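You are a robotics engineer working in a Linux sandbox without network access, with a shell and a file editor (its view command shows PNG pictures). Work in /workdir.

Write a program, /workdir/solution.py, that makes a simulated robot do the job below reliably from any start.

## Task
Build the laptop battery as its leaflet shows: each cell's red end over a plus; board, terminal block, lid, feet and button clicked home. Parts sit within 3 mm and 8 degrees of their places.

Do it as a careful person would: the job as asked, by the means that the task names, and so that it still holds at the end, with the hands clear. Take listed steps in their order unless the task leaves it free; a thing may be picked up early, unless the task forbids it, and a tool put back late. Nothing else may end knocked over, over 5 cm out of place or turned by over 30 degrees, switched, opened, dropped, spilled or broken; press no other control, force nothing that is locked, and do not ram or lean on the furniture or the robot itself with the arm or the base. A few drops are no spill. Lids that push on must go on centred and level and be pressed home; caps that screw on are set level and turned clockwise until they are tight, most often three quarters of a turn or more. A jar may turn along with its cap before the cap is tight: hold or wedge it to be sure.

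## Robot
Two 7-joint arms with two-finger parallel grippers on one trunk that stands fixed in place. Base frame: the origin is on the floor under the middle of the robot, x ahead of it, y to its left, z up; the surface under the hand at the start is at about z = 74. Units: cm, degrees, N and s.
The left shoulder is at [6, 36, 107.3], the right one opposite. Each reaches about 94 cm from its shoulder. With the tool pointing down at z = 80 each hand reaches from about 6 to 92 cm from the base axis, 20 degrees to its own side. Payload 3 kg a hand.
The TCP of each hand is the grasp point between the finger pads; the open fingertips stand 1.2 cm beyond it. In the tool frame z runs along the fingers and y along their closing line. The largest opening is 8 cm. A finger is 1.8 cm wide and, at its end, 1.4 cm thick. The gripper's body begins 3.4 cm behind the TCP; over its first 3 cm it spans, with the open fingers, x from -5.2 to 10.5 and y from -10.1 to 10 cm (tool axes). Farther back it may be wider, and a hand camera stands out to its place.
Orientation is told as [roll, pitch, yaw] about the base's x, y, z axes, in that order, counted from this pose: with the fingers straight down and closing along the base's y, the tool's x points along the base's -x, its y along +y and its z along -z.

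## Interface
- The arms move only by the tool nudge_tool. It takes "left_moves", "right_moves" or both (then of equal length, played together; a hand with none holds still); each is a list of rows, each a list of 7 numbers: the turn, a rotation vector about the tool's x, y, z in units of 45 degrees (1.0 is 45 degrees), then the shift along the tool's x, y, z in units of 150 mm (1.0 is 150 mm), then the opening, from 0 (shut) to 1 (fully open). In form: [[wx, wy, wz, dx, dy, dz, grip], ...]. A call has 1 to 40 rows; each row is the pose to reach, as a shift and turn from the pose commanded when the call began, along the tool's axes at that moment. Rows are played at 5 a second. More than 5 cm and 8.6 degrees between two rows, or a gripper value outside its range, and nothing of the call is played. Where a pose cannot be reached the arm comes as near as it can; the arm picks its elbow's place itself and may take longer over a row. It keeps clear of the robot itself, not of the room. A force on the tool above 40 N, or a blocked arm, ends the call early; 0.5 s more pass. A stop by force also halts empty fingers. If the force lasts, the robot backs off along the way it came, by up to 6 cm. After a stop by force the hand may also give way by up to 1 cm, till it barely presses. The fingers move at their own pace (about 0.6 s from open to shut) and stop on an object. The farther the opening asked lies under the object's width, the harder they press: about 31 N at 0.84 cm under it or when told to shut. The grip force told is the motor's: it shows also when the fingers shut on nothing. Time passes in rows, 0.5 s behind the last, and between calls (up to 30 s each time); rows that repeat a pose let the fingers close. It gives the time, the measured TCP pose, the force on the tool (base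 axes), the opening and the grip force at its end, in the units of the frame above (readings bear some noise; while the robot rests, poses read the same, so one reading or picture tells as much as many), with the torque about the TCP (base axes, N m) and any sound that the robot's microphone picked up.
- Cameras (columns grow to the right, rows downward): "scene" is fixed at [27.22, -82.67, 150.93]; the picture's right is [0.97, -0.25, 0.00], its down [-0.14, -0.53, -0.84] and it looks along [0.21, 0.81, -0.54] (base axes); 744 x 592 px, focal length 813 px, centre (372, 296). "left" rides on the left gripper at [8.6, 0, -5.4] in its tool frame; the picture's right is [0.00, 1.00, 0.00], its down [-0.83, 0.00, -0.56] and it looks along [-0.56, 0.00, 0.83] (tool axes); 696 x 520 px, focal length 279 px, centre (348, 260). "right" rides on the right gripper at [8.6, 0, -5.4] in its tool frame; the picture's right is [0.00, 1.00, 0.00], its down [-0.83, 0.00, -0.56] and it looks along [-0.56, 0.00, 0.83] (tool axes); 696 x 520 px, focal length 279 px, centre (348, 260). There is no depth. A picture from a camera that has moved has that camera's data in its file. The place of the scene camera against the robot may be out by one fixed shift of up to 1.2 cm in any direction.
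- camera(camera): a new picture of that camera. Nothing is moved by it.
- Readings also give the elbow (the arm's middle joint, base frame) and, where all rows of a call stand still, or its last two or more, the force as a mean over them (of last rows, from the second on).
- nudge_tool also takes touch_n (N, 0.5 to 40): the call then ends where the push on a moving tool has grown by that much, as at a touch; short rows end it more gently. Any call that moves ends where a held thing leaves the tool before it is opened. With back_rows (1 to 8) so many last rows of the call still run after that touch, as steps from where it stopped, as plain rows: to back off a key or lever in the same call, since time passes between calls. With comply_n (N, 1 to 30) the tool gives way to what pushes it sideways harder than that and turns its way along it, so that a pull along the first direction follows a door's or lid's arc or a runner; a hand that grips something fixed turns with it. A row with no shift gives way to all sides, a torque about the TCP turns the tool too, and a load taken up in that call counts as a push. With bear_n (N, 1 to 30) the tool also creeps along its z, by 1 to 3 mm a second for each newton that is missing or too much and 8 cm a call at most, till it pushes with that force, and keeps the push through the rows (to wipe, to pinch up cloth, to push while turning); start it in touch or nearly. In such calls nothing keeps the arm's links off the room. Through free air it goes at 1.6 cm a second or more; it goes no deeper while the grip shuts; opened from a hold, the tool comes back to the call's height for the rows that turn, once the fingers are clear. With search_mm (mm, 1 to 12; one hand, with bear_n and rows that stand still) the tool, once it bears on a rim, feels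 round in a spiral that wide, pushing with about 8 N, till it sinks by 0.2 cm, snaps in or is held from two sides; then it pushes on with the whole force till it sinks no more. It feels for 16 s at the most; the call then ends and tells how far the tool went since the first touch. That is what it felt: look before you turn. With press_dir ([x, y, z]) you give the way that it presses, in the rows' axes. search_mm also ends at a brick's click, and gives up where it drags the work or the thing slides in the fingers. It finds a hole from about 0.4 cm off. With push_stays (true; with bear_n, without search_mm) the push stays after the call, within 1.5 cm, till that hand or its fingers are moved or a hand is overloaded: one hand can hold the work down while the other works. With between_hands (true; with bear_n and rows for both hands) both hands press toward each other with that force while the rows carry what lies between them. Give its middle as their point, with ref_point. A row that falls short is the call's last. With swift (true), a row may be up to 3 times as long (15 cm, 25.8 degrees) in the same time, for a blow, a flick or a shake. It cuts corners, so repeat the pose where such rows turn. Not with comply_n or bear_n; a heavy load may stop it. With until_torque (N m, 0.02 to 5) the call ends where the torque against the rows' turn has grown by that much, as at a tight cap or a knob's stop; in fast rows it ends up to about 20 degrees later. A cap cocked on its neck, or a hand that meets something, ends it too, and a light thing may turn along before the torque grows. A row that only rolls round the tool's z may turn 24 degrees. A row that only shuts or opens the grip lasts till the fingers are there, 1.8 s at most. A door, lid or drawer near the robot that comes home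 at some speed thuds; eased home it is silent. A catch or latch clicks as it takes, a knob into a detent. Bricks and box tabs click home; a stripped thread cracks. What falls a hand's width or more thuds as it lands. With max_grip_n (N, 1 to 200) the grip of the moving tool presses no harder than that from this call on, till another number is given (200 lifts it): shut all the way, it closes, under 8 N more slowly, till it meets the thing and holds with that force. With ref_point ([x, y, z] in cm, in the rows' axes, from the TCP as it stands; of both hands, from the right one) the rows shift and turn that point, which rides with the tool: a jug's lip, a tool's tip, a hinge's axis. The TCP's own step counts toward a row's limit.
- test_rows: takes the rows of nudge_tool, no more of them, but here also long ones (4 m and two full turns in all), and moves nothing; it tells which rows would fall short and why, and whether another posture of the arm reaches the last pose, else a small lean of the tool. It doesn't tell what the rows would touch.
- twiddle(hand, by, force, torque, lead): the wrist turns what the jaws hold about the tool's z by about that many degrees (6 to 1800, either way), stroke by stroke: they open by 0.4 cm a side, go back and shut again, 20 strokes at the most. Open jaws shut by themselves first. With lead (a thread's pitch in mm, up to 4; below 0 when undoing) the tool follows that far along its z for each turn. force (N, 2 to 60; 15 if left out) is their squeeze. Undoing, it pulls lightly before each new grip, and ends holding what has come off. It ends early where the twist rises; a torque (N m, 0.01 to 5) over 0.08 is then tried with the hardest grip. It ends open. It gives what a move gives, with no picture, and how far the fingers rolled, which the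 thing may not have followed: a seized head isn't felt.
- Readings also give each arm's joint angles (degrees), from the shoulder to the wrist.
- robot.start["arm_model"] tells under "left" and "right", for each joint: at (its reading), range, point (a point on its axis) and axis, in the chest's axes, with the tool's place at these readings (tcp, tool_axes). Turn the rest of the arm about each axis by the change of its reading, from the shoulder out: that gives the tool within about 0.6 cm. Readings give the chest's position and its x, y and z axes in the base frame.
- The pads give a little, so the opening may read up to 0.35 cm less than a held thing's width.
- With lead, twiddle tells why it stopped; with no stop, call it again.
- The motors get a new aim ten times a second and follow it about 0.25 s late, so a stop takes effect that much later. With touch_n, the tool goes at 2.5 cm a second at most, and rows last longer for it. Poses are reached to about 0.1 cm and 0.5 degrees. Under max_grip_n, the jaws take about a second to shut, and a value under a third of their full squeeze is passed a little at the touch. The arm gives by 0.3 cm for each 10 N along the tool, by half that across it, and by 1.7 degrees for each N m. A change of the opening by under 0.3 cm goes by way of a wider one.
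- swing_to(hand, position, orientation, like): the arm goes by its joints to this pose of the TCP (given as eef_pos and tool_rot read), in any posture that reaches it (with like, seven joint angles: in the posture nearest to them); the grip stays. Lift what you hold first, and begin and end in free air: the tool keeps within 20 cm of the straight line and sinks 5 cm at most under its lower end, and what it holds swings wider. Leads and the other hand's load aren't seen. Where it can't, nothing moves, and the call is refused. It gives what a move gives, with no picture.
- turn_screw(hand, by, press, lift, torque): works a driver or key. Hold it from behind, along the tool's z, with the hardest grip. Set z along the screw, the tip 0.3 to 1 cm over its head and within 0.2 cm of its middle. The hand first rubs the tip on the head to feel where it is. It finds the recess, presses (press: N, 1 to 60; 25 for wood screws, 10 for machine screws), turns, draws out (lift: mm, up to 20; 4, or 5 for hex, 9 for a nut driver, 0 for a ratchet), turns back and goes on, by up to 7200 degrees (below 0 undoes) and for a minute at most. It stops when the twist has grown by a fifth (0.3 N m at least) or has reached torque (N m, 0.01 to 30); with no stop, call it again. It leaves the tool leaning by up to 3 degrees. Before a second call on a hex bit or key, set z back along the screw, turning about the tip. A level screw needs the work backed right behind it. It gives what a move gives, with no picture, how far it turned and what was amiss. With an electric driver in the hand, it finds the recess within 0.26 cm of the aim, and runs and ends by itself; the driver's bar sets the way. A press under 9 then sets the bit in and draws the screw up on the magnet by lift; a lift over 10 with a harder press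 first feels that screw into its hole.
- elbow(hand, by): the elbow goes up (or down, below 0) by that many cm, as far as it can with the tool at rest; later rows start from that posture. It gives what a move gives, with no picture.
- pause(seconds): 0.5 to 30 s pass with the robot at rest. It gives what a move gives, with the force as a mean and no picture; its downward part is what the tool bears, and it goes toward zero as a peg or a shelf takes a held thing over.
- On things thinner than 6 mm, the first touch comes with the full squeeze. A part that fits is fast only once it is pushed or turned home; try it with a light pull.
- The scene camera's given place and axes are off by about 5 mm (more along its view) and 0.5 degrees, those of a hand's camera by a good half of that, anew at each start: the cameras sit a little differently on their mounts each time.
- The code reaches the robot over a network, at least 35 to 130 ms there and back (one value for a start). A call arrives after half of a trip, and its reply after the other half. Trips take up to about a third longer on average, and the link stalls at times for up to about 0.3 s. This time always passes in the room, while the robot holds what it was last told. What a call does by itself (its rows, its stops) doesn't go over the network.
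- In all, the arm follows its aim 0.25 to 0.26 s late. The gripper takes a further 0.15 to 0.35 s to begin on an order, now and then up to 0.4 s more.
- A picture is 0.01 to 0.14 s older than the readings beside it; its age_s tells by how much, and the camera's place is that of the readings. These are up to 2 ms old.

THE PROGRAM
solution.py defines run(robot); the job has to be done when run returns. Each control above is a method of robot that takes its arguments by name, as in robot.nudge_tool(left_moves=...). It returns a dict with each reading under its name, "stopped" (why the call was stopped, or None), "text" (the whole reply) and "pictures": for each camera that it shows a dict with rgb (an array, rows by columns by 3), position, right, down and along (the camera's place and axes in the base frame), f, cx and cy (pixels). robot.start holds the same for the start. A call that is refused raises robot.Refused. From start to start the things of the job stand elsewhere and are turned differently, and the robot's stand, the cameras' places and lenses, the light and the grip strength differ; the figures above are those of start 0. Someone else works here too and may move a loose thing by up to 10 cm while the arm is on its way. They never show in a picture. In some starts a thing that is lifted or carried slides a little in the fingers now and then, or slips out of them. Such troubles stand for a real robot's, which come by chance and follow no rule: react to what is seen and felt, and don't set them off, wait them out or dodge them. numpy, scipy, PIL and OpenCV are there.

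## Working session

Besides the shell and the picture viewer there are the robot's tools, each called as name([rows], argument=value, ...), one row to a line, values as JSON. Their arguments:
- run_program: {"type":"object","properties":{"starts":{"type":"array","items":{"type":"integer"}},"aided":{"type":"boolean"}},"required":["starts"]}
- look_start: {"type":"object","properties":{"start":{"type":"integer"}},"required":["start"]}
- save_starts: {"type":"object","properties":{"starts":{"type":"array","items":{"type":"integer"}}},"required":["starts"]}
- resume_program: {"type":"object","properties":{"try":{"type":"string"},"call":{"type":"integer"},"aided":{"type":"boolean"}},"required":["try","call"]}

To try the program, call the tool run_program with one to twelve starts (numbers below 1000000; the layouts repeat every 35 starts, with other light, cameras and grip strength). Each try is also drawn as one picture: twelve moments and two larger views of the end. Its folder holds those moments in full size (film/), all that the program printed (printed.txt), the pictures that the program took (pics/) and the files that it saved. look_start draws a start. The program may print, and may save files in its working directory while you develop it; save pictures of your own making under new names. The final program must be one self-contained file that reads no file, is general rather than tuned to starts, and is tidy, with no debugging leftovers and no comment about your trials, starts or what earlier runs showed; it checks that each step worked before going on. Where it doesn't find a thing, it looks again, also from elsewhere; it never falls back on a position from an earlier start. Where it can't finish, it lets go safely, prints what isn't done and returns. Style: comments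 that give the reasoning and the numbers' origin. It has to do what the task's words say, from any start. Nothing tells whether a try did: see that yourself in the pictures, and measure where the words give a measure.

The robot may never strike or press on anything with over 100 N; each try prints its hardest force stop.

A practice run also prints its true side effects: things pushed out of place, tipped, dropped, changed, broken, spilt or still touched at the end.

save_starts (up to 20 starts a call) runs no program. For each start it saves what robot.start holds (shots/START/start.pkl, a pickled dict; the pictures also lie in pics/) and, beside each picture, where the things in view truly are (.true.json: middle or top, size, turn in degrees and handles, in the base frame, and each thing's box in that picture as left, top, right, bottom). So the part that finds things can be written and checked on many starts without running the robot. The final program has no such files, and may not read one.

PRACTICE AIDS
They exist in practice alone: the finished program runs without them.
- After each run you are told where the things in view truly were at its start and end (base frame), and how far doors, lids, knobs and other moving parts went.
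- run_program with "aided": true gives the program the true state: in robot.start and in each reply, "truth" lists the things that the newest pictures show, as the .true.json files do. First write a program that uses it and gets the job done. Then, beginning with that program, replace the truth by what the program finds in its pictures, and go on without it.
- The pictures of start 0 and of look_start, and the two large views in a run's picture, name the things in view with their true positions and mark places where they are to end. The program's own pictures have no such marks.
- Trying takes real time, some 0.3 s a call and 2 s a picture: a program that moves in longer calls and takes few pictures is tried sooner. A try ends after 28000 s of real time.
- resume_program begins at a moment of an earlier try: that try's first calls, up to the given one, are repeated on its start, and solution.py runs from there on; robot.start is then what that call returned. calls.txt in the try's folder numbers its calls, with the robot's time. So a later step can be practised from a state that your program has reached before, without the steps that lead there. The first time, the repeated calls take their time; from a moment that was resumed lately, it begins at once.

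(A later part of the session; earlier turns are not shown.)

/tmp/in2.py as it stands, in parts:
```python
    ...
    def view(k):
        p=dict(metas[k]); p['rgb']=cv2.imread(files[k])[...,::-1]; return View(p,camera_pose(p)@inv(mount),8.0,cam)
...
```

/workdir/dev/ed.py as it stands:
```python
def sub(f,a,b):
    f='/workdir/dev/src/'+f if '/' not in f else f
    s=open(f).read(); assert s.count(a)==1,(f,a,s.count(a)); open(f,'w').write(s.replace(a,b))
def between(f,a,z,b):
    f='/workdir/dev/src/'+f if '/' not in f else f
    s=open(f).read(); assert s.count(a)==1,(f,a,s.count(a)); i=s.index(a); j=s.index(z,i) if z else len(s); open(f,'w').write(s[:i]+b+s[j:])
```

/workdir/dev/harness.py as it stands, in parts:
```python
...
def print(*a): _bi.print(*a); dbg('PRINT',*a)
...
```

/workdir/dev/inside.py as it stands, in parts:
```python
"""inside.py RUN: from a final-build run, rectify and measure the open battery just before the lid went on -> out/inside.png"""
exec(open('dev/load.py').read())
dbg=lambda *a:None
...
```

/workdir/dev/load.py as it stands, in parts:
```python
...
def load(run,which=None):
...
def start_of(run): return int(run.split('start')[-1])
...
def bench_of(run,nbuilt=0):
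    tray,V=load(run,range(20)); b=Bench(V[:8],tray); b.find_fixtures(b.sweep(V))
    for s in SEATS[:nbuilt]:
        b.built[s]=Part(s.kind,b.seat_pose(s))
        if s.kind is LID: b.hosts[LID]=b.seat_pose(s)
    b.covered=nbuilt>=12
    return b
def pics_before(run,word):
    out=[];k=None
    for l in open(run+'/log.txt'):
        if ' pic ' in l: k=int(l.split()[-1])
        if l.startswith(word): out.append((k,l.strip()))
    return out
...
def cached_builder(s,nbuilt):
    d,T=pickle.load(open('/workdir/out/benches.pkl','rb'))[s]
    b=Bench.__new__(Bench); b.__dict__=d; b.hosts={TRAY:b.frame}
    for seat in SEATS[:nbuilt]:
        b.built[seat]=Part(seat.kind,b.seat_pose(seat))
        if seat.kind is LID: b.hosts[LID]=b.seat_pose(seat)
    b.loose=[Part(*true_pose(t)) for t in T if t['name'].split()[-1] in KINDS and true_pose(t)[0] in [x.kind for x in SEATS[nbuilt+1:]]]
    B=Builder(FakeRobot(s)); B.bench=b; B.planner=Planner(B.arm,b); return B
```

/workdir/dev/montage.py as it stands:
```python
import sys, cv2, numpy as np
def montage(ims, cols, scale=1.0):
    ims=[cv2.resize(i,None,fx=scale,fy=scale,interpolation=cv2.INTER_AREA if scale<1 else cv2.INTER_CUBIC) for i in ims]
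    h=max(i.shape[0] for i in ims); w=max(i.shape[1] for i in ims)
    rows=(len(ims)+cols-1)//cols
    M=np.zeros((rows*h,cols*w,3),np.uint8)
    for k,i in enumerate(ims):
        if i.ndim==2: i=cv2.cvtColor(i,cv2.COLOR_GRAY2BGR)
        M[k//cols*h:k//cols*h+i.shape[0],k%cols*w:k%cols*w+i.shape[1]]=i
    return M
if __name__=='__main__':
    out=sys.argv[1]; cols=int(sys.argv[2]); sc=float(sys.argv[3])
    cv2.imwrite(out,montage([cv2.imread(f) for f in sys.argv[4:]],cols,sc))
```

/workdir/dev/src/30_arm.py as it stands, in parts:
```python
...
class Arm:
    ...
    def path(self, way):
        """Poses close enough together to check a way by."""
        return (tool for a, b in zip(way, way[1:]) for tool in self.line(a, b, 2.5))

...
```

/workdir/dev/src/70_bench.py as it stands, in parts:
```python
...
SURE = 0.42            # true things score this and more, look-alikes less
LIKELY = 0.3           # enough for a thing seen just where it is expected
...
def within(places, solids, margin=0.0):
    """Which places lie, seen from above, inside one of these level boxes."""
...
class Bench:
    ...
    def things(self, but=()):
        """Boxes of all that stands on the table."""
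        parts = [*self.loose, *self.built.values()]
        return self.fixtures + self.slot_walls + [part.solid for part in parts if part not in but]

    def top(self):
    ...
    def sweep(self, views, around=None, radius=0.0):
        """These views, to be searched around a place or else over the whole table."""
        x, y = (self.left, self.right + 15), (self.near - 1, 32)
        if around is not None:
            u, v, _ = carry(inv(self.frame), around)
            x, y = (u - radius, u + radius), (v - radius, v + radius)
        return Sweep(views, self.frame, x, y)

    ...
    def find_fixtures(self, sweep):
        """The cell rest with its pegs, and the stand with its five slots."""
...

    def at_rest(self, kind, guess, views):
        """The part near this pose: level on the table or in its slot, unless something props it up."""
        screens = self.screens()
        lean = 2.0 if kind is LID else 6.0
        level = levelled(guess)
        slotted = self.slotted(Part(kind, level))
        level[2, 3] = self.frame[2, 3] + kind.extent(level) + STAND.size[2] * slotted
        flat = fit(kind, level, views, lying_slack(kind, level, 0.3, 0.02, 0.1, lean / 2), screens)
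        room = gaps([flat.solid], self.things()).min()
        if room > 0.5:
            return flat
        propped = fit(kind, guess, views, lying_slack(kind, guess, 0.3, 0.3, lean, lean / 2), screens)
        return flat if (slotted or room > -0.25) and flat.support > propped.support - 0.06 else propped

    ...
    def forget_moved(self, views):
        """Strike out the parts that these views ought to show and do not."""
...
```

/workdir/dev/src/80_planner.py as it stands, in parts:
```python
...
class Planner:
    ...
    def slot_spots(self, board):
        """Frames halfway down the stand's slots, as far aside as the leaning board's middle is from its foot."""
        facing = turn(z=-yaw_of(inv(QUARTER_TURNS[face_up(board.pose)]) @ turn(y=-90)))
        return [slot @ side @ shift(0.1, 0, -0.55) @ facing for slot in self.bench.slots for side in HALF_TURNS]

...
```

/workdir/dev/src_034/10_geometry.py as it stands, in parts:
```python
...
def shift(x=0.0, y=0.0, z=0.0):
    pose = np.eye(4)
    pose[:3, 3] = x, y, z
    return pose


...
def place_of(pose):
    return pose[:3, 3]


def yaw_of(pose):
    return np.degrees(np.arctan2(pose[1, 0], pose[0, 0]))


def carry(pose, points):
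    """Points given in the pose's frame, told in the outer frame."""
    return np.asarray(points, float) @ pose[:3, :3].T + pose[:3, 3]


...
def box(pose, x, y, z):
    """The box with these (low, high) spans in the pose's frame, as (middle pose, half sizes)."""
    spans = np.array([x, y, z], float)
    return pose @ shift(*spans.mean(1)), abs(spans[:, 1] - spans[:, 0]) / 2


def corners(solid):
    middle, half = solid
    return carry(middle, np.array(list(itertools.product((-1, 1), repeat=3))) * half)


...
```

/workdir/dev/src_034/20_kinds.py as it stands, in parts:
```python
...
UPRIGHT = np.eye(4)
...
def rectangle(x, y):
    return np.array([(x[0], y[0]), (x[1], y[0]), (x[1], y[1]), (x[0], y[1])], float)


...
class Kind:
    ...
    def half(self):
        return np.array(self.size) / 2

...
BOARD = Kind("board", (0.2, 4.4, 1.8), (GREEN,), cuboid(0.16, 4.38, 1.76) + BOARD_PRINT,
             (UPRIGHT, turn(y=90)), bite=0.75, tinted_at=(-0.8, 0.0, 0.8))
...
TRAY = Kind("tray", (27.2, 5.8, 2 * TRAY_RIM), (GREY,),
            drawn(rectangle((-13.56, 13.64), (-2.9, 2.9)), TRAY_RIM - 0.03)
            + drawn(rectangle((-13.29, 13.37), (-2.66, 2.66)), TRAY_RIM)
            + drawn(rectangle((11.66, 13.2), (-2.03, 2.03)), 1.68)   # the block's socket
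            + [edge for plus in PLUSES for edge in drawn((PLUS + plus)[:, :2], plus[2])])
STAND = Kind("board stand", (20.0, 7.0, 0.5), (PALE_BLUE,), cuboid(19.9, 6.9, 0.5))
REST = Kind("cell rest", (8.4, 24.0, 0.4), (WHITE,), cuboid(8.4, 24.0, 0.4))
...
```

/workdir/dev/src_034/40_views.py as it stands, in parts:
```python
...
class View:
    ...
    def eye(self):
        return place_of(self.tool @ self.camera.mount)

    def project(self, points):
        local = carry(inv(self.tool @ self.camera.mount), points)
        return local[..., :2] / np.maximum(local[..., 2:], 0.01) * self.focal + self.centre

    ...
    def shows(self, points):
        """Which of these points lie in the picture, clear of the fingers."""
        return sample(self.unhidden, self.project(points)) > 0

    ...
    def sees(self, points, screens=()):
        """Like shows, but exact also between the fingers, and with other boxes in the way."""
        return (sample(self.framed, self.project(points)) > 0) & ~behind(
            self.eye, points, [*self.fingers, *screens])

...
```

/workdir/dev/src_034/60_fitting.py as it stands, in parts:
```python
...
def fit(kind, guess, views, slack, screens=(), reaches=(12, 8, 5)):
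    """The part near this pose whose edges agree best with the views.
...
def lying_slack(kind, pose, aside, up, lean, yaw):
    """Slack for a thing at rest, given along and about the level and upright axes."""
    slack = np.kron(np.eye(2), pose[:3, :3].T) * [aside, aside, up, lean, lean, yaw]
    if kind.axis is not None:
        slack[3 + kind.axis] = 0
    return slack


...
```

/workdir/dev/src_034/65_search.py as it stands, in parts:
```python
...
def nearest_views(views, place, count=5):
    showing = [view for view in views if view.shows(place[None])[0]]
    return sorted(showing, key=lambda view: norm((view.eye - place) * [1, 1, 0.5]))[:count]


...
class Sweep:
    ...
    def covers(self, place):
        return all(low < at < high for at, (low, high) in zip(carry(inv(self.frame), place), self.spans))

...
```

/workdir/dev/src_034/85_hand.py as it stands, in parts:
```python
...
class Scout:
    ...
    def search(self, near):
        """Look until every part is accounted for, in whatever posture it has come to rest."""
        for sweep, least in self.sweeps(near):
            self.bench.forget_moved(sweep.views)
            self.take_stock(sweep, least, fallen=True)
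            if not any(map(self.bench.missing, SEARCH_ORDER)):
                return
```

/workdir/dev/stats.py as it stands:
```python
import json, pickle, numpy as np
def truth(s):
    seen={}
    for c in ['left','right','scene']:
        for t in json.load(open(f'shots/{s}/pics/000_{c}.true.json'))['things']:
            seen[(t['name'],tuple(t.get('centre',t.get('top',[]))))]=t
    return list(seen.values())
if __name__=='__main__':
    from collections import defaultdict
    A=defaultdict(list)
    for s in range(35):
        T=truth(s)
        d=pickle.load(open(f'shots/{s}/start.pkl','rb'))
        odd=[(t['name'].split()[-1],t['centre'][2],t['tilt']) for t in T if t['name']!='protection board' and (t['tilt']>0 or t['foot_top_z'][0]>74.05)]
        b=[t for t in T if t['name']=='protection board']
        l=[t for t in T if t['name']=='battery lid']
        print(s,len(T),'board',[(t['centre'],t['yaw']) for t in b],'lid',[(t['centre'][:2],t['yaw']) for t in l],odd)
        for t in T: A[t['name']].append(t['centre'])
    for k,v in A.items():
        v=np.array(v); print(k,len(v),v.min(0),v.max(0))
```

View /workdir/out/x.png

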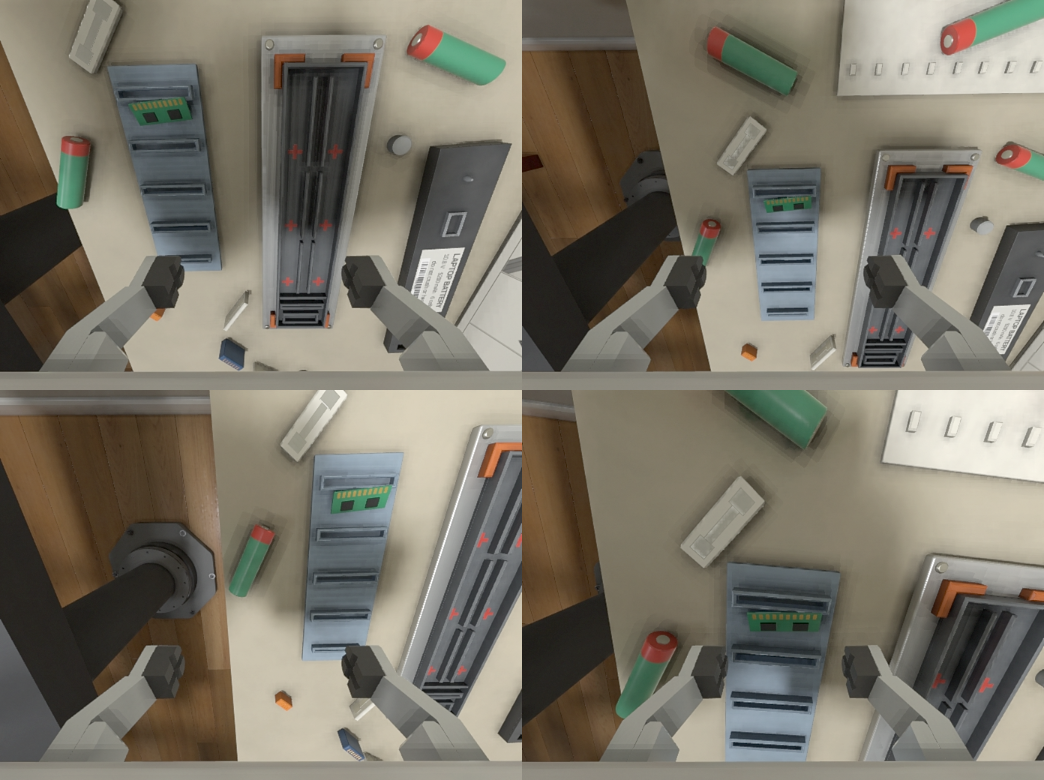

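```bash
cd /workdir && python - <<'E'
import cv2,glob,numpy as np,json
fs=sorted(glob.glob('runs/038_start44/pics/*_left.png'))
sel=[f for f in fs if 172<int(f.split('/')[-1][:3])<215]
print(len(sel))
ims=[cv2.resize((255*(cv2.imread(f)/255.)**0.7).astype(np.uint8),None,fx=0.75,fy=0.75) for f in [sel[i] for i in (5,6,7,11)]]
cv2.imwrite('out/x.png',np.vstack([np.hstack(ims[:2]),np.hstack(ims[2:4])]))
E
```

```text
15
```

View /workdir/out/x.png

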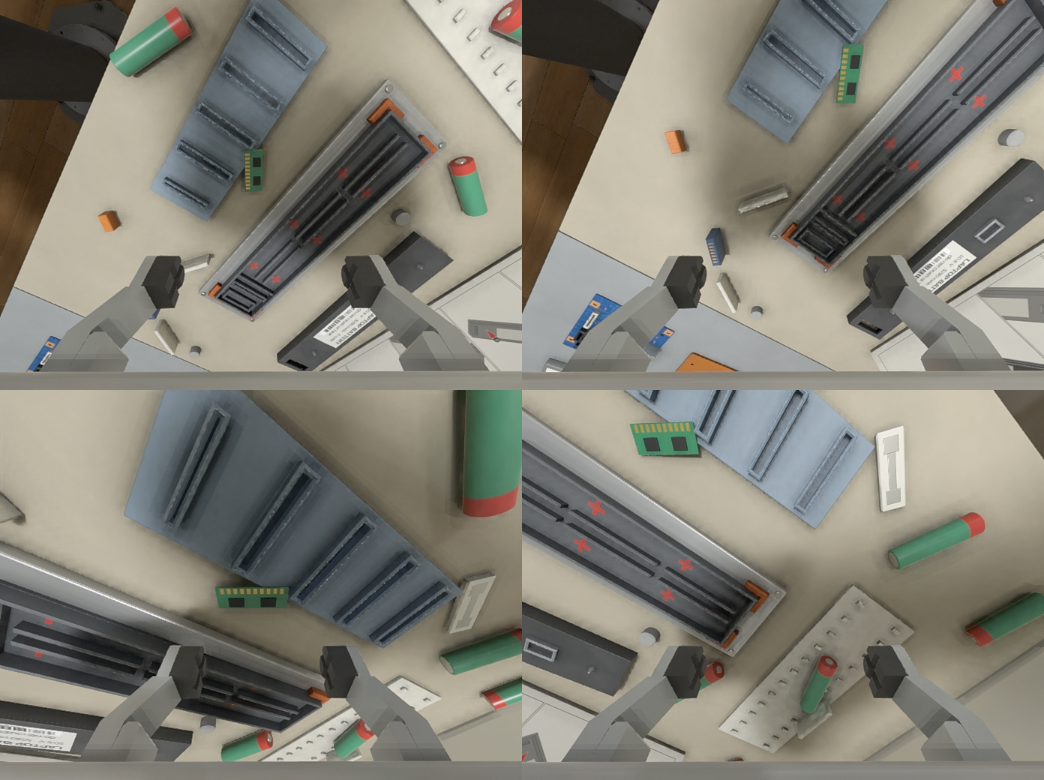

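```bash
cd /workdir && cat > /tmp/t5.py <<'E'
exec(open('dev/load.py').read())
run='runs/038_start44'
b=bench_of(run)
tray,V=load(run,range(37,52))
sl=b.slots[2]; print(sl)
V=[v for v in V if v.shows(carry(sl,[(-9,0,0),(9,0,0)])).all()]
V.sort(key=lambda v:norm(carry(inv(sl),v.eye)))
ims=[]
for v in V[:3]:
    rel=carry(inv(sl),v.eye)
    xs=np.linspace(-10.5,10.5,1050); ys=np.linspace(-3.8,3.8,380)
    g=np.stack([*np.meshgrid(xs,ys),np.full((380,1050),-0.2)],-1)
    q=v.project(carry(sl,g)).astype(np.float32)
    im=(255*(cv2.remap(v.raw,q[...,0],q[...,1],cv2.INTER_CUBIC)/255.)**0.6).astype(np.uint8)
    cv2.putText(im,str(np.round(rel).astype(int)),(2,12),0,0.45,(0,0,255),1)
    for x in (-8,-4,0,4,8): cv2.rectangle(im,(int(525+50*(x-.5)),190-140),(int(525+50*(x+.5)),190+140),(0,0,255),1)
    ims.append(im)
cv2.imwrite('out/slot.png',np.vstack(ims))
E
OMP_NUM_THREADS=1 python /tmp/t5.py
```

```text
[[ 0.    1.    0.   51.15]
 [-1.    0.    0.   23.52]
 [ 0.    0.    1.   75.4 ]
 [ 0.    0.    0.    1.  ]]
```

View /workdir/out/slot.png

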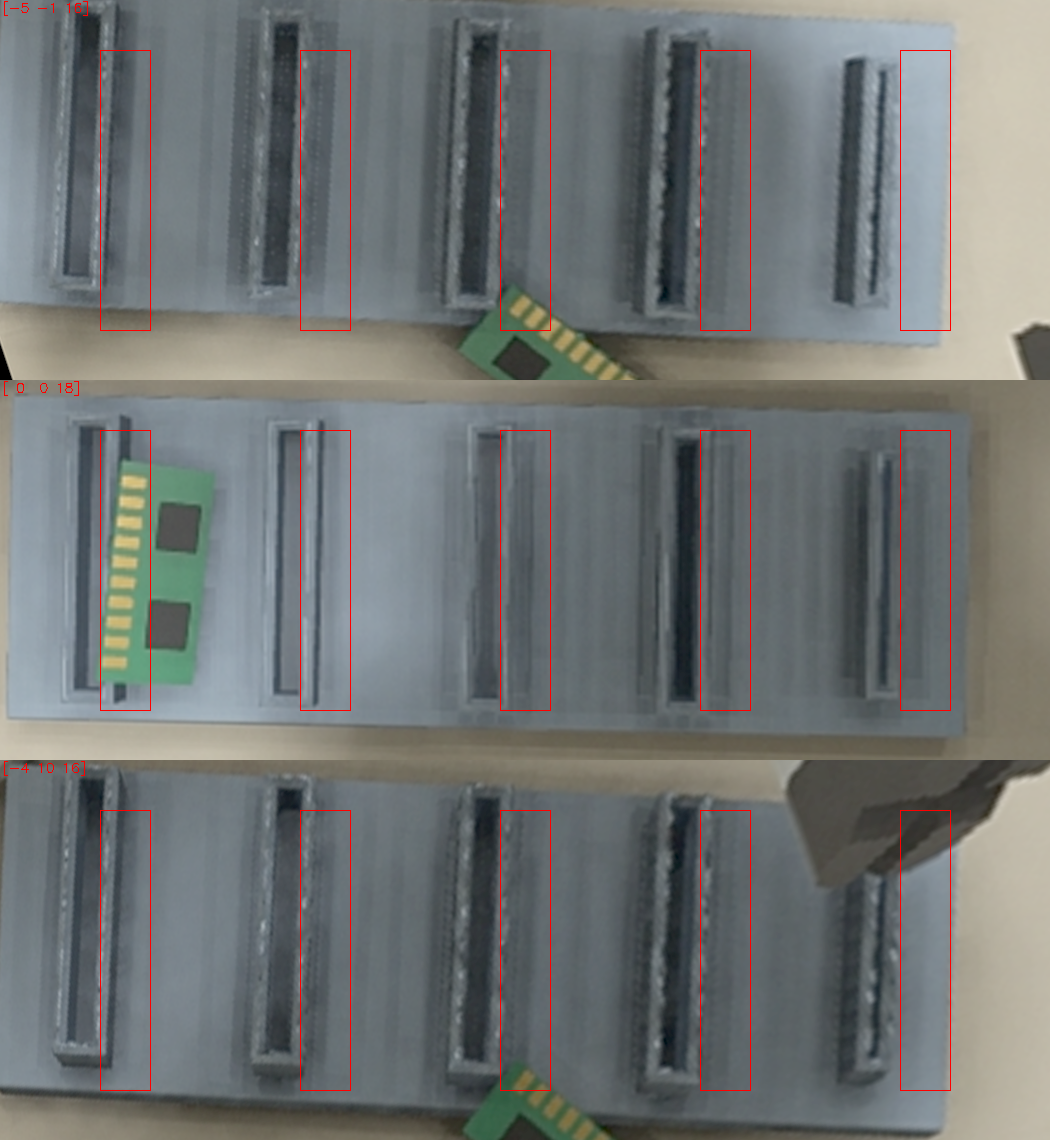

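```bash
cd /workdir && cat dev/src/65_search.py; grep -n "trivets\|fixtures\|slot_walls\|\.slots" dev/src/*.py dev/inside.py dev/benches.py | cut -c1-150; cat dev/benches.py
```

```text
# ---------------------------------------------------------------------------
# Searching the table
# ---------------------------------------------------------------------------

LABEL_LEVELS = (-0.45, -0.75)  # log brightness halfway between label and lid, in light and in shade


class Chart:
    """A level plane as several views show it together; each point mostly from right above."""

    def __init__(self, views, frame, x, y, pitch):
        self.origin, self.pitch = frame @ shift(x[0], y[0]), pitch
        grid = plane_grid(frame, x, y, pitch)
        self.xs = x[0] + pitch * np.arange(grid.shape[1])
        self.ys = y[0] + pitch * np.arange(grid.shape[0])
        total = np.zeros((*grid.shape[:2], 6), np.float32)
        rough = np.array([view.worth(grid[::10, ::10]) for view in views])
        for view, matters in zip(views, rough > 0.15 * rough.max(0)):
            if not matters.any():
                continue
            patch = tuple(slice(max(10 * at.min() - 10, 0), 10 * at.max() + 11) for at in matters.nonzero())
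            tones = view.tones_at(grid[patch]).astype(np.float32)
            dx, dy = slopes(tones - 0.7 * blur(tones, 3))  # which takes out soft shadows
            xx, yy, xy = (np.einsum("ijk,ijk->ij", a, b) for a, b in ((dx, dx), (dy, dy), (dx, dy)))
            power = xx + yy + 0.5 * blur(xx + yy, 3) + (FAINT / 2) ** 2
            # Twice an edge's angle, so that dark to light counts the same as light to dark.
            layers = np.dstack([tones, (xx - yy) / power, 2 * xy / power, np.ones_like(power)])
            total[patch] += layers * view.worth(grid[patch])[..., None]
        weight = total[..., 5:] + 1e-12
        self.tones, self.seen = total[..., :3] / weight, weight[..., 0] > 1e-5
        self.grain = blur(total[..., 3:5] / weight, 0.8)

    def places(self, pixels):
        return carry(self.origin, np.c_[np.asarray(pixels) * self.pitch, np.zeros(len(pixels))])


def top_outline(kind, posture):
    """The outline seen from above, as four sides: its height, points and outward normals."""
    x, y, z = abs(posture[:3, :3]) @ kind.half
    if kind.axis is not None and abs(posture[2, kind.axis]) > 0.5:
        return 2 * z, circle(x).reshape(4, 8, 2), circle(1.0).reshape(4, 8, 2)
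    share = np.linspace(0.1, 0.9, 8)[:, None]
    sides = sides_of(rectangle((-x, x), (-y, y)), 0)
    points = np.array([a + (b - a) * share for a, b, _ in sides])
    normals = np.array([[out] * len(share) for _, _, out in sides])
    return 2 * z if kind.axis is None else z, points[..., :2], normals[..., :2]


def outline_matches(chart, kind, posture, allowed, count):
    """(score, place, yaw) where the chart shows this outline with the kind's tint in it."""
    _, outline, normals = top_outline(kind, posture)
    like = (kind.likeness(chart.tones) * chart.seen).astype(np.float32)
    # A plate may stand on the white cell rest, so it has to stand out by brightness instead.
    standing_out = 3 * chart.tones[..., 0] if kind is PLATE else like
    busy = blur(norm(chart.grain, axis=-1), 6) > (0.12 if max(kind.size) < 10 else 0.0)
    spots = np.argwhere((busy & (blur(like, 1.5) > 0.12))[::2, ::2])[:, ::-1] * 2
    spots = spots[allowed(chart.places(spots))]
    best, best_yaw = np.zeros((2, *like.shape), np.float32)

    def around(image, points, yaw):
        """The image's values at these points, turned by yaw, around each of the spots."""
        offsets = np.rint(points @ turn(z=yaw)[:2, :2].T / chart.pitch).astype(int)
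        strides = (1, like.shape[1])
        index = (spots @ strides)[:, None, None] + offsets @ strides
        return image.reshape(like.size, *image.shape[2:]).take(index, axis=0, mode="clip")

    # One step of the yaw moves the outline's ends by 2.5 pixels.
    for yaw in np.arange(0.0, 180.0, min(15.0, np.degrees(2.5 * chart.pitch / max(kind.half)))):
        doubled = 2 * (np.arctan2(normals[..., 1], normals[..., 0]) + np.radians(yaw))
        wanted = np.float32(np.dstack([np.cos(doubled), np.sin(doubled)]))
        sides = np.einsum("nsij,sij->ns", around(chart.grain, outline, yaw), wanted) / 8
        inner, outer = 0.7 * outline[:, 1::5], (outline + 3.5 * chart.pitch * normals)[:, 1::5]
        contrast = around(standing_out, inner, yaw) - around(standing_out, outer, yaw)
        sides += 0.4 * np.clip(contrast, -0.7, 0.7).mean(2)
        tinted = ramp(around(like, inner, yaw).mean((1, 2)), 0.05, 0.5)
        score = (sides.mean(1) + sides.min(1)) / 2 * tinted
        better = score > best[spots[:, 1], spots[:, 0]]
        at = spots[better, 1], spots[better, 0]
        best[at], best_yaw[at] = score[better], yaw
    return [(best[at], chart.places([at[::-1]])[0], best_yaw[at]) for at in peaks(best, 4, 0.08, count)]


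def lids_by_label(view):
    """Rough poses of the lid, however it leans: its label is a bright quadrangle on a dark ground."""
    label = np.c_[LABEL, np.full(4, LID_TOP)]
    brightness = (tones_of(view.fine_rgb / np.float32(256)) - view.camera.table_tone)[..., 0]
    for level in LABEL_LEVELS:
        contours, _ = cv2.findContours(np.uint8(brightness > level), cv2.RETR_LIST, cv2.CHAIN_APPROX_SIMPLE)
        for contour in contours:
            outline = cv2.approxPolyDP(cv2.convexHull(contour, clockwise=True), 6, True)[:, 0]
            # From 40 cm away the label covers 1900 pixels, less if it leans.
            if len(outline) != 4 or cv2.contourArea(contour) < max(1200, 0.9 * cv2.contourArea(outline)):
                continue
            for pixels in (np.roll(outline, first, 0) for first in range(4)):
                pose = view.locate(label, pixels)
                miss = abs(view.project(carry(pose, label)) - pixels).max()
                if miss < 2 and pose[2, 2] > 0.2 and -2 < pose[2, 3] - TABLE_ABOUT < 8:
                    yield pose


def nearest_views(views, place, count=5):
    showing = [view for view in views if view.shows(place[None])[0]]
    return sorted(showing, key=lambda view: norm((view.eye - place) * [1, 1, 0.5]))[:count]


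def right_way_round(kind, pose, views, screens=()):
    """Of the poses with this same outline, the one whose marks lie where the views see them."""
    def tone(twin, points):
        return np.mean(tones_on(views, pose @ twin, np.array(points), screens), axis=0)

    if kind is CELL:
        return pose @ max(HALF_TURNS, key=lambda twin: tone(twin, [(2.5, 0, 0.8), (2.9, 0, 0.8)])[1])
    if kind is BOARD:  # its gold fingers are at the lower edge
        fingers = [(0, y, -0.65) for y in np.linspace(-1.8, 1.8, 30)]
        return pose @ max(FLIPS, key=lambda flip: tone(flip, fingers) @ (1, 1, -1) + (pose @ flip)[2, 2])
    if kind is LID:  # the white label reaches farther towards the window
        label_end = [(x, y, LID_TOP) for x in (4.0, 4.7, 5.4) for y in (-1.5, 0, 1.5)]
        return pose @ max(HALF_TURNS, key=lambda twin: min(tone(twin, label_end)[0], LABEL_LEVELS[1]))
    return pose


def mark_evidence(kind, pose, views, screens):
    """Above 0 if the face that should bear the mark looks marked, below 0 if it looks plain."""
    face = pose @ shift(z=kind.marked_face * kind.half[2])
    points = plane_grid(face, *np.outer(kind.half[:2], (-0.55, 0.55)), 0.04)

    def facing(view):
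        return (kind.marked_face * unit(view.eye - place_of(face)) @ pose[:3, 2] > 0.25
                and view.sees(points.reshape(-1, 3), screens).all())

    def roughness(view):
        lengthwise = view.tones_at(points).mean(int(kind.half[1] > kind.half[0]))
        return norm(np.std(lengthwise[3:] - lengthwise[:-3], axis=0))

    dbg('MARK', kind.name, pose[:3, 2], *(100 * float(roughness(view)) for view in filter(facing, views)))
    return np.log(max(map(roughness, filter(facing, views)), default=kind.mark) / kind.mark)


class Sweep:
    """Some views of one area of the table, which is given by its spans in the frame."""

    def __init__(self, views, frame, x, y):
        self.views, self.frame, self.spans = views, frame, (x, y)
        self.charts = {}

    def covers(self, place):
        return all(low < at < high for at, (low, high) in zip(carry(inv(self.frame), place), self.spans))

    def chart(self, height, pitch):
        """The chart at the nearest half cm of height, which is close enough for a rough pose."""
        key = round(height * 2) / 2, pitch
        if key not in self.charts:
            self.charts[key] = Chart(self.views, self.frame @ shift(z=key[0]), *self.spans, pitch)
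        return self.charts[key]

    def guesses(self, kind, posture, floor, allowed, count):
        """(score, rough pose) where such a thing may rest on a floor this high above the table."""
        pitch = 0.25 if max(kind.size) > 10 else 0.1
        chart = self.chart(floor + top_outline(kind, posture)[0], pitch)
        height = self.frame[2, 3] + floor + kind.extent(posture)
        return [(score, shift(*place[:2], height) @ turn(z=yaw_of(self.frame) + yaw) @ posture)
                for score, place, yaw in outline_matches(chart, kind, posture, allowed, count)]


dev/src/70_bench.py:80:        self.fixtures = [self.jig, self.next_rims, next_kit, *self.shell]
dev/src/70_bench.py:81:        self.trivets = []          # low things that parts may stand on
dev/src/70_bench.py:82:        self.slots = []            # poses in which the stand holds a board
dev/src/70_bench.py:83:        self.slot_walls = []
dev/src/70_bench.py:112:        return self.fixtures + self.slot_walls + [part.solid for part in parts if part not in but]
dev/src/70_bench.py:121:        room = gaps([part.kernel], [self.table, *self.fixtures, *taken]).min()
dev/src/70_bench.py:127:        return [depths, *self.shell, *self.slot_walls,
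dev/src/70_bench.py:145:        return part.kind is BOARD and part.pose[2, 2] > 0.5 and within(part.place[None], self.slot_walls)[0]
dev/src/70_bench.py:160:    def find_fixtures(self, sweep):
dev/src/70_bench.py:171:            self.trivets.append(box(base, (-x, x), (-y, y), (0, top)))
dev/src/70_bench.py:174:                self.slots = [middle @ shift(z=top + BOARD.half[2]) for middle in middles]
dev/src/70_bench.py:175:                self.slot_walls = [box(middle, (-0.5, 0.5), (-2.8, 2.8), (0, 1.2)) for middle in middles]
dev/src/70_bench.py:176:        self.fixtures += self.trivets
dev/src/70_bench.py:200:        floors = [(0.0, self.on_table), (0.5, lambda places: within(places, self.trivets, 2.0))]
dev/src/70_bench.py:205:        berths = [(1.0, slot) for slot in self.slots if kind is BOARD]
dev/src/80_planner.py:284:        return [slot @ side @ shift(0.1, 0, -0.55) @ facing for slot in self.bench.slots for side in HALF_TURNS]
dev/src/85_hand.py:146:        self.bench.find_fixtures(sweep)
exec(open('dev/load.py').read())
# cache of benches (with the stock at the start from the truth) for all layouts
out={}
for run in sorted(glob.glob('runs/01[3-9]_*'),reverse=True)+SURVEYS:
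    s=start_of(run)
    if s in out: continue
    b=bench_of(run,0); d=dict(b.__dict__); d['hosts']=None
    T={}
    for l in list(open(run+'/views.jsonl'))[:20]:
        for t in json.loads(l)['truth'] or []: T[t['name']]=t
    out[s]=(d,list(T.values()))
pickle.dump(out,open('out/benches.pkl','wb'))
print(sorted(out),[t['name'] for t in out[0][1]])
```

```bash
cd /workdir && python - <<'E'
exec(open('dev/ed.py').read())
sub('70_bench.py',"        self.trivets = []          # low things that parts may stand on\n","        self.trivets = {}          # boxes of the low things that parts may stand on, by kind\n")
sub('70_bench.py',"""        parts = [*self.loose, *self.built.values()]
        return self.fixtures + self.slot_walls + [part.solid for part in parts if part not in but]
""","""        parts = [part.solid for part in (*self.loose, *self.built.values()) if part not in but]
        return [*self.fixtures, *self.trivets.values(), *self.slot_walls, *parts]
""")
sub('70_bench.py',"[self.table, *self.fixtures, *taken]","[self.table, *self.fixtures, *self.trivets.values(), *taken]")
sub('70_bench.py',"within(places, self.trivets, 2.0)","within(places, self.trivets.values(), 2.0)")
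between('70_bench.py',"    def find_fixtures(","    def at_rest(",'''    def find_trivets(self, sweep):
        """The cell rest with its pegs, and the stand with its five slots. Both are loose and may be moved."""
        for kind, top in ((REST, 0.65), (STAND, 0.5)):
            x, y, z = kind.half
            known = [self.trivets[kind][0] @ shift(z=z - top / 2)] if kind in self.trivets else []
            guesses = known + [pose for _, pose in sweep.guesses(kind, UPRIGHT, 0.0, self.on_table, 3)]
            found = [fit(kind, guess, nearest_views(sweep.views, place_of(guess)),
                         lying_slack(kind, guess, 0.3, 0, 0, 1)) for guess in guesses]
            best = max(found, key=lambda part: part.score, default=None)
            if best is None or best.score < (SURE if known else LIKELY):
                continue
            base = best.pose @ shift(z=-z)
            self.trivets[kind] = box(base, (-x, x), (-y, y), (0, top))
            if kind is STAND:
                middles = [base @ shift(along) for along in (-8, -4, 0, 4, 8)]
                self.slots = [middle @ shift(z=top + BOARD.half[2]) for middle in middles]
                self.slot_walls = [box(middle, (-0.5, 0.5), (-2.8, 2.8), (0, 1.2)) for middle in middles]

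''')
sub('85_hand.py',"self.bench.find_fixtures(sweep)","self.bench.find_trivets(sweep)")
sub('85_hand.py',"""            self.bench.forget_moved(sweep.views)
""","""            self.bench.find_trivets(sweep)
            self.bench.forget_moved(sweep.views)
""")
sub('80_planner.py','''"""Frames halfway down the stand's slots, as far aside as the leaning board's middle is from its foot."""''','''"""Frames halfway down the stand's slots; the leaning board's middle lies 0.1 beside its foot."""''')
sub('/workdir/dev/load.py',"b.find_fixtures","b.find_trivets")
sub('/workdir/dev/load.py',"b.hosts={TRAY:b.frame}\n","b.hosts={TRAY:b.frame}; b.trivets=dict(zip((REST,STAND),b.trivets)); b.fixtures=b.fixtures[:-2]\n")
E
cat > /tmp/t7.py <<'E'
exec(open('dev/load.py').read())
for run in sorted(glob.glob('runs/%s_*'%sys.argv[1])):
    if not os.path.exists(run+'/cal.npz'): continue
    ev=pics_before(run,'PRINT Looking again')
    if not ev: continue
    b=bench_of(run); old=dict(b.trivets)
    for k,l in ev[:4]:
        tray,V=load(run,range(k+1,k+4))
        if len(V)<3: continue
        spot=np.mean([v.eye for v in V],0); spot[2]=74
        b.trivets=dict(old); t=time.time(); b.find_trivets(b.sweep(V,spot,15))
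        out=[]
        for kind in old:
            if b.trivets[kind] is old[kind]: out.append('  -  ')
            else: out.append('%.2f/%.1f'%(norm(place_of(b.trivets[kind][0]-old[kind][0])),(yaw_of(b.trivets[kind][0])-yaw_of(old[kind][0])+90)%180-90))
        print(run[5:],k,*out,'%.1fs'%(time.time()-t),end=' | ')
    print()
E
(OMP_NUM_THREADS=1 python /tmp/t7.py '02[79]' > /tmp/a.txt & OMP_NUM_THREADS=1 python /tmp/t7.py '0[23][84]' > /tmp/b.txt; wait); cat /tmp/a.txt /tmp/b.txt | sed -e 's/| 0[0-9]*_start[0-9]*/|/g'
```

```text
027_start152 71 0.07/-0.0   -   0.3s | 78 0.08/0.0   -   0.3s | 85 0.06/0.0   -   0.3s | 92 0.07/0.0   -   0.3s | 
027_start153 54   -   0.08/-0.2 0.4s | 
027_start154 52 0.05/0.1 0.09/0.1 0.5s | 
027_start155 38 0.03/0.1   -   0.4s | 82 0.10/0.0 0.09/0.1 0.5s | 
027_start156 73   -     -   0.3s | 
027_start157 51 0.04/-0.1 0.08/-0.1 0.3s | 67 0.04/-0.0 0.11/-0.1 0.3s | 
027_start158 40   -   0.03/-0.1 0.4s | 
027_start159 27   -   0.02/-0.1 0.4s | 37   -   0.01/0.1 0.3s | 65 0.02/0.0 0.06/-0.3 0.3s | 72 0.02/0.1 0.18/-0.1 0.4s | 
027_start160 20 0.08/-0.2   -   0.4s | 
027_start161 26   -   0.08/0.3 0.4s | 39 0.03/-0.0 0.07/0.1 0.4s | 47   -   0.12/0.0 0.4s | 68 0.04/-0.1 0.30/1.0 0.3s | 
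027_start162 26   -   0.07/-0.3 0.3s | 43 0.10/-0.0   -   0.3s | 51 0.09/-0.1   -   0.3s | 96   -   0.01/-0.3 0.4s | 
029_start176 54   -     -   0.3s | 82 0.03/0.1 0.04/0.1 0.4s | 
029_start177 32   -     -   0.2s | 
029_start178 46   -     -   0.3s | 76   -   0.09/-0.4 0.4s | 
029_start179 38 0.01/-0.1 0.05/-0.1 0.4s | 60 0.03/0.1 0.07/-0.1 0.3s | 67   -   0.06/-0.1 0.3s | 
029_start181 29   -   0.03/-0.3 0.3s | 54 0.03/-0.1 0.08/-0.0 0.5s | 69   -   0.05/0.1 0.3s | 80   -   0.05/0.2 0.3s | 
029_start182 50 0.04/-0.1 0.10/-0.2 0.3s | 
029_start185 65   -     -   0.3s | 
029_start187 26   -   0.12/0.4 0.3s | 
028_start164 27   -     -   0.2s | 
028_start165 30 0.11/-0.1 0.02/-0.3 0.4s | 96   -   0.02/0.0 0.4s | 
028_start167 52   -   0.13/0.2 0.4s | 
028_start169 36 0.03/0.0 0.08/-0.2 0.3s | 
028_start171 59 0.05/-0.1 0.01/-0.1 0.4s | 
028_start172 38 0.10/-0.1 0.15/-0.0 0.5s | 46 0.06/-0.1 0.05/0.1 0.5s | 62   -     -   0.3s | 78 0.05/-0.2 0.04/-0.1 0.3s | 
028_start173 35 0.03/0.0   -   0.3s | 
028_start174 79 0.02/0.0 0.02/-0.1 0.4s | 
034_start37 38 0.16/0.2   -   0.2s | 59   -   0.07/0.1 0.5s | 95 0.10/-0.1   -   0.5s | 
034_start39 32   -   0.04/-0.0 0.4s | 42 0.02/-0.1 0.08/0.0 0.4s | 62   -     -   0.4s | 89   -   0.05/0.2 0.3s | 
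034_start41 20 0.04/-0.0 0.05/0.0 0.4s | 33   -   0.09/0.1 0.3s | 47   -     -   0.3s | 83 0.05/-0.1 0.07/-0.1 0.4s | 
034_start44 26   -   0.03/0.2 0.4s | 34 0.03/-0.2 0.06/-0.0 0.4s | 70 0.11/0.1 0.06/-0.2 0.3s | 94   -   0.07/0.2 0.3s | 
034_start46 35 0.03/-0.0 0.01/0.1 0.4s | 60 0.05/-0.0 0.04/-0.3 0.3s | 83 0.05/-0.0   -   0.3s | 90 0.05/-0.1   -   0.3s | 
034_start49 26   -     -   0.3s | 64   -   0.02/0.3 0.3s | 80   -   0.09/-0.1 0.3s | 96   -     -   0.3s | 
034_start52 23   -     -   0.4s | 65 0.02/-0.0 0.12/-0.2 0.4s | 81   -   0.09/-0.4 0.3s | 105   -   0.02/-0.3 0.5s | 
034_start55 20 0.11/0.5 0.05/-0.1 0.4s | 28 0.06/-0.1 0.09/-0.2 0.5s | 101   -   0.10/-0.3 0.3s | 141 0.06/0.1 0.31/0.5 0.4s | 
034_start58 20 0.03/0.0 0.07/0.0 0.4s | 59 0.07/-0.0 0.07/-0.0 0.4s | 67 0.07/-0.0 0.04/-0.0 0.4s | 83 0.05/-0.1 0.07/0.0 0.3s | 
034_start61 20 0.05/0.0 0.02/-0.0 0.5s | 43 0.03/0.0 0.05/-0.0 0.4s | 66 0.07/0.0   -   0.4s | 93   -     -   0.3s | 
034_start64 23 0.05/-0.3 0.07/-0.2 0.4s | 31 0.04/-0.1 0.05/-0.1 0.4s | 69 0.03/-0.1 0.06/-0.2 0.4s | 77 0.01/-0.0 0.10/-0.2 0.5s | 
034_start68 32 0.06/0.0 0.06/0.1 0.3s | 40   -   0.01/0.0 0.4s | 48   -   0.01/-0.0 0.4s | 84   -     -   0.3s | 
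038_start38 33   -   0.09/0.1 0.4s | 94   -   0.08/0.2 0.3s | 
038_start44 41   -     -   0.3s | 49   -   11.28/2.8 0.2s | 53 0.05/-0.2 1.07/2.5 0.4s | 61   -   0.96/2.6 0.4s | 
038_start52 63 0.05/-0.1 0.08/0.3 0.4s | 67 0.03/0.0 0.03/-0.1 0.4s | 
038_start57 54   -   0.08/-0.3 0.4s | 
```

```bash
cd /workdir && cat > /tmp/t8.py <<'E'
exec(open('dev/load.py').read())
run='runs/038_start44'; b=bench_of(run); tray,V=load(run,range(50,53)); spot=np.mean([v.eye for v in V],0); spot[2]=74
sw=b.sweep(V,spot,15); kind=STAND
print(spot)
for g in [b.trivets[kind][0]]+[p for _,p in sw.guesses(kind,UPRIGHT,0,b.on_table,3)]:
    vs=nearest_views(V,place_of(g)); f=fit(kind,g,vs,lying_slack(kind,g,0.3,0,0,1)); print(f.place,f.support,f.tint,len(vs),[v.sees(corners(f.solid),()).astype(int) for v in vs],[sw.covers(c) for c in corners(f.solid)])
E
OMP_NUM_THREADS=1 python /tmp/t8.py; sed -n '/def shows/,/def worth/p' dev/src/40_views.py
```

```text
[55.15 22.02 74.  ]
[50.63 23.42 74.25] 0.3471882573002792 0.9712338726494882 2 [array([0, 0, 1, 1, 1, 1, 1, 1]), array([0, 0, 0, 0, 1, 1, 1, 1])] [True, True, True, True, True, True, True, True]
[50.58 24.37 74.25] 0.6742387016219757 0.9728501235627466 2 [array([0, 0, 1, 1, 1, 1, 1, 1]), array([0, 0, 0, 0, 1, 1, 1, 1])] [True, True, True, True, True, True, True, True]
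[50.55 26.66 74.25] 0.49141383230642377 0.9460916335544729 1 [array([0, 0, 1, 1, 1, 1, 1, 1])] [True, True, True, True, True, True, True, True]
[50.07 34.75 74.25] 0.6763774868199895 0.8903053637167515 1 [array([0, 0, 0, 0, 1, 1, 1, 1])] [False, False, False, False, True, True, True, True]
    def shows(self, points):
        """Which of these points lie in the picture, clear of the fingers."""
        return sample(self.unhidden, self.project(points)) > 0

    def worth(self, points):
```

```bash
cd /workdir && python - <<'E'
exec(open('dev/ed.py').read())
sub('65_search.py','''    def chart(self, height, pitch):''','''    def shows_whole(self, part):
        """Whether the middle of each of its faces is in some view."""
        middles = carry(part.pose, np.r_[np.eye(3), -np.eye(3)] * part.kind.half)
        return np.any([view.shows(middles) for view in self.views], axis=0).all()

    def chart(self, height, pitch):''')
sub('70_bench.py',"best = max(found, key=lambda part: part.score, default=None)","best = max(filter(sweep.shows_whole, found), key=lambda part: part.score, default=None)")
E
cat > /tmp/t9.py <<'E'
exec(open('dev/load.py').read())
B=pickle.load(open('out/benches.pkl','rb')); done=set()
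for run in sorted(glob.glob('runs/02[789]_*'))[int(sys.argv[1])::2]:
    s=start_of(run)%35; b=bench_of(run)
    print(s,[round(float(norm(place_of(b.trivets[k][0]-o[0]))),2) if k in b.trivets else None for k,o in zip((REST,STAND),B[s][0]['trivets'])],end=' ')
E
(OMP_NUM_THREADS=1 python /tmp/t9.py 0 & OMP_NUM_THREADS=1 python /tmp/t9.py 1 >/tmp/b.txt; wait; cat /tmp/b.txt); OMP_NUM_THREADS=1 python /tmp/t7.py '038'; ./mk dev/inject.py
```

```text
12 [0.03, 0.03] 14 [0.08, 0.08] 16 [0.04, 0.03] 18 [0.05, 0.04] 20 [0.04, 0.06] 22 [0.03, 0.02] 23 [0.01, 0.03] 25 [0.05, 0.03] 27 [0.04, 0.06] 29 [0.07, 0.06] 31 [0.05, 0.04] 33 [0.06, 0.05] 0 [0.1, 0.05] 2 [0.06, 0.04] 4 [0.07, 0.06] 6 [0.04, 0.04] 8 [0.02, 0.04] 10 [0.04, 0.02] 13 [0.02, 0.01] 15 [0.05, 0.04] 17 [0.04, 0.02] 19 [0.03, 0.02] 21 [0.07, 0.07] 11 [0.07, 0.06] 24 [0.02, 0.02] 26 [0.02, 0.02] 28 [0.03, 0.04] 30 [0.07, 0.04] 32 [0.04, 0.04] 34 [0.05, 0.04] 1 [0.06, 0.03] 3 [0.06, 0.05] 5 [0.06, 0.07] 7 [0.03, 0.03] 9 [0.03, 0.03] 12 [0.02, 0.06] 038_start38 33   -   0.09/0.1 0.4s | 038_start38 94   -   0.08/0.2 0.3s | 
038_start44 41   -     -   0.3s | 038_start44 49   -   1.03/2.8 0.2s | 038_start44 53 0.05/-0.2 1.07/2.5 0.3s | 038_start44 61   -   0.96/2.6 0.4s | 
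038_start52 63   -   0.08/0.3 0.4s | 038_start52 67 0.03/0.0 0.03/-0.1 0.4s | 
038_start57 54   -     -   0.4s | 
```

```bash
cd /workdir && cp -r dev/src dev/src_039
```

```text
(no output)
```

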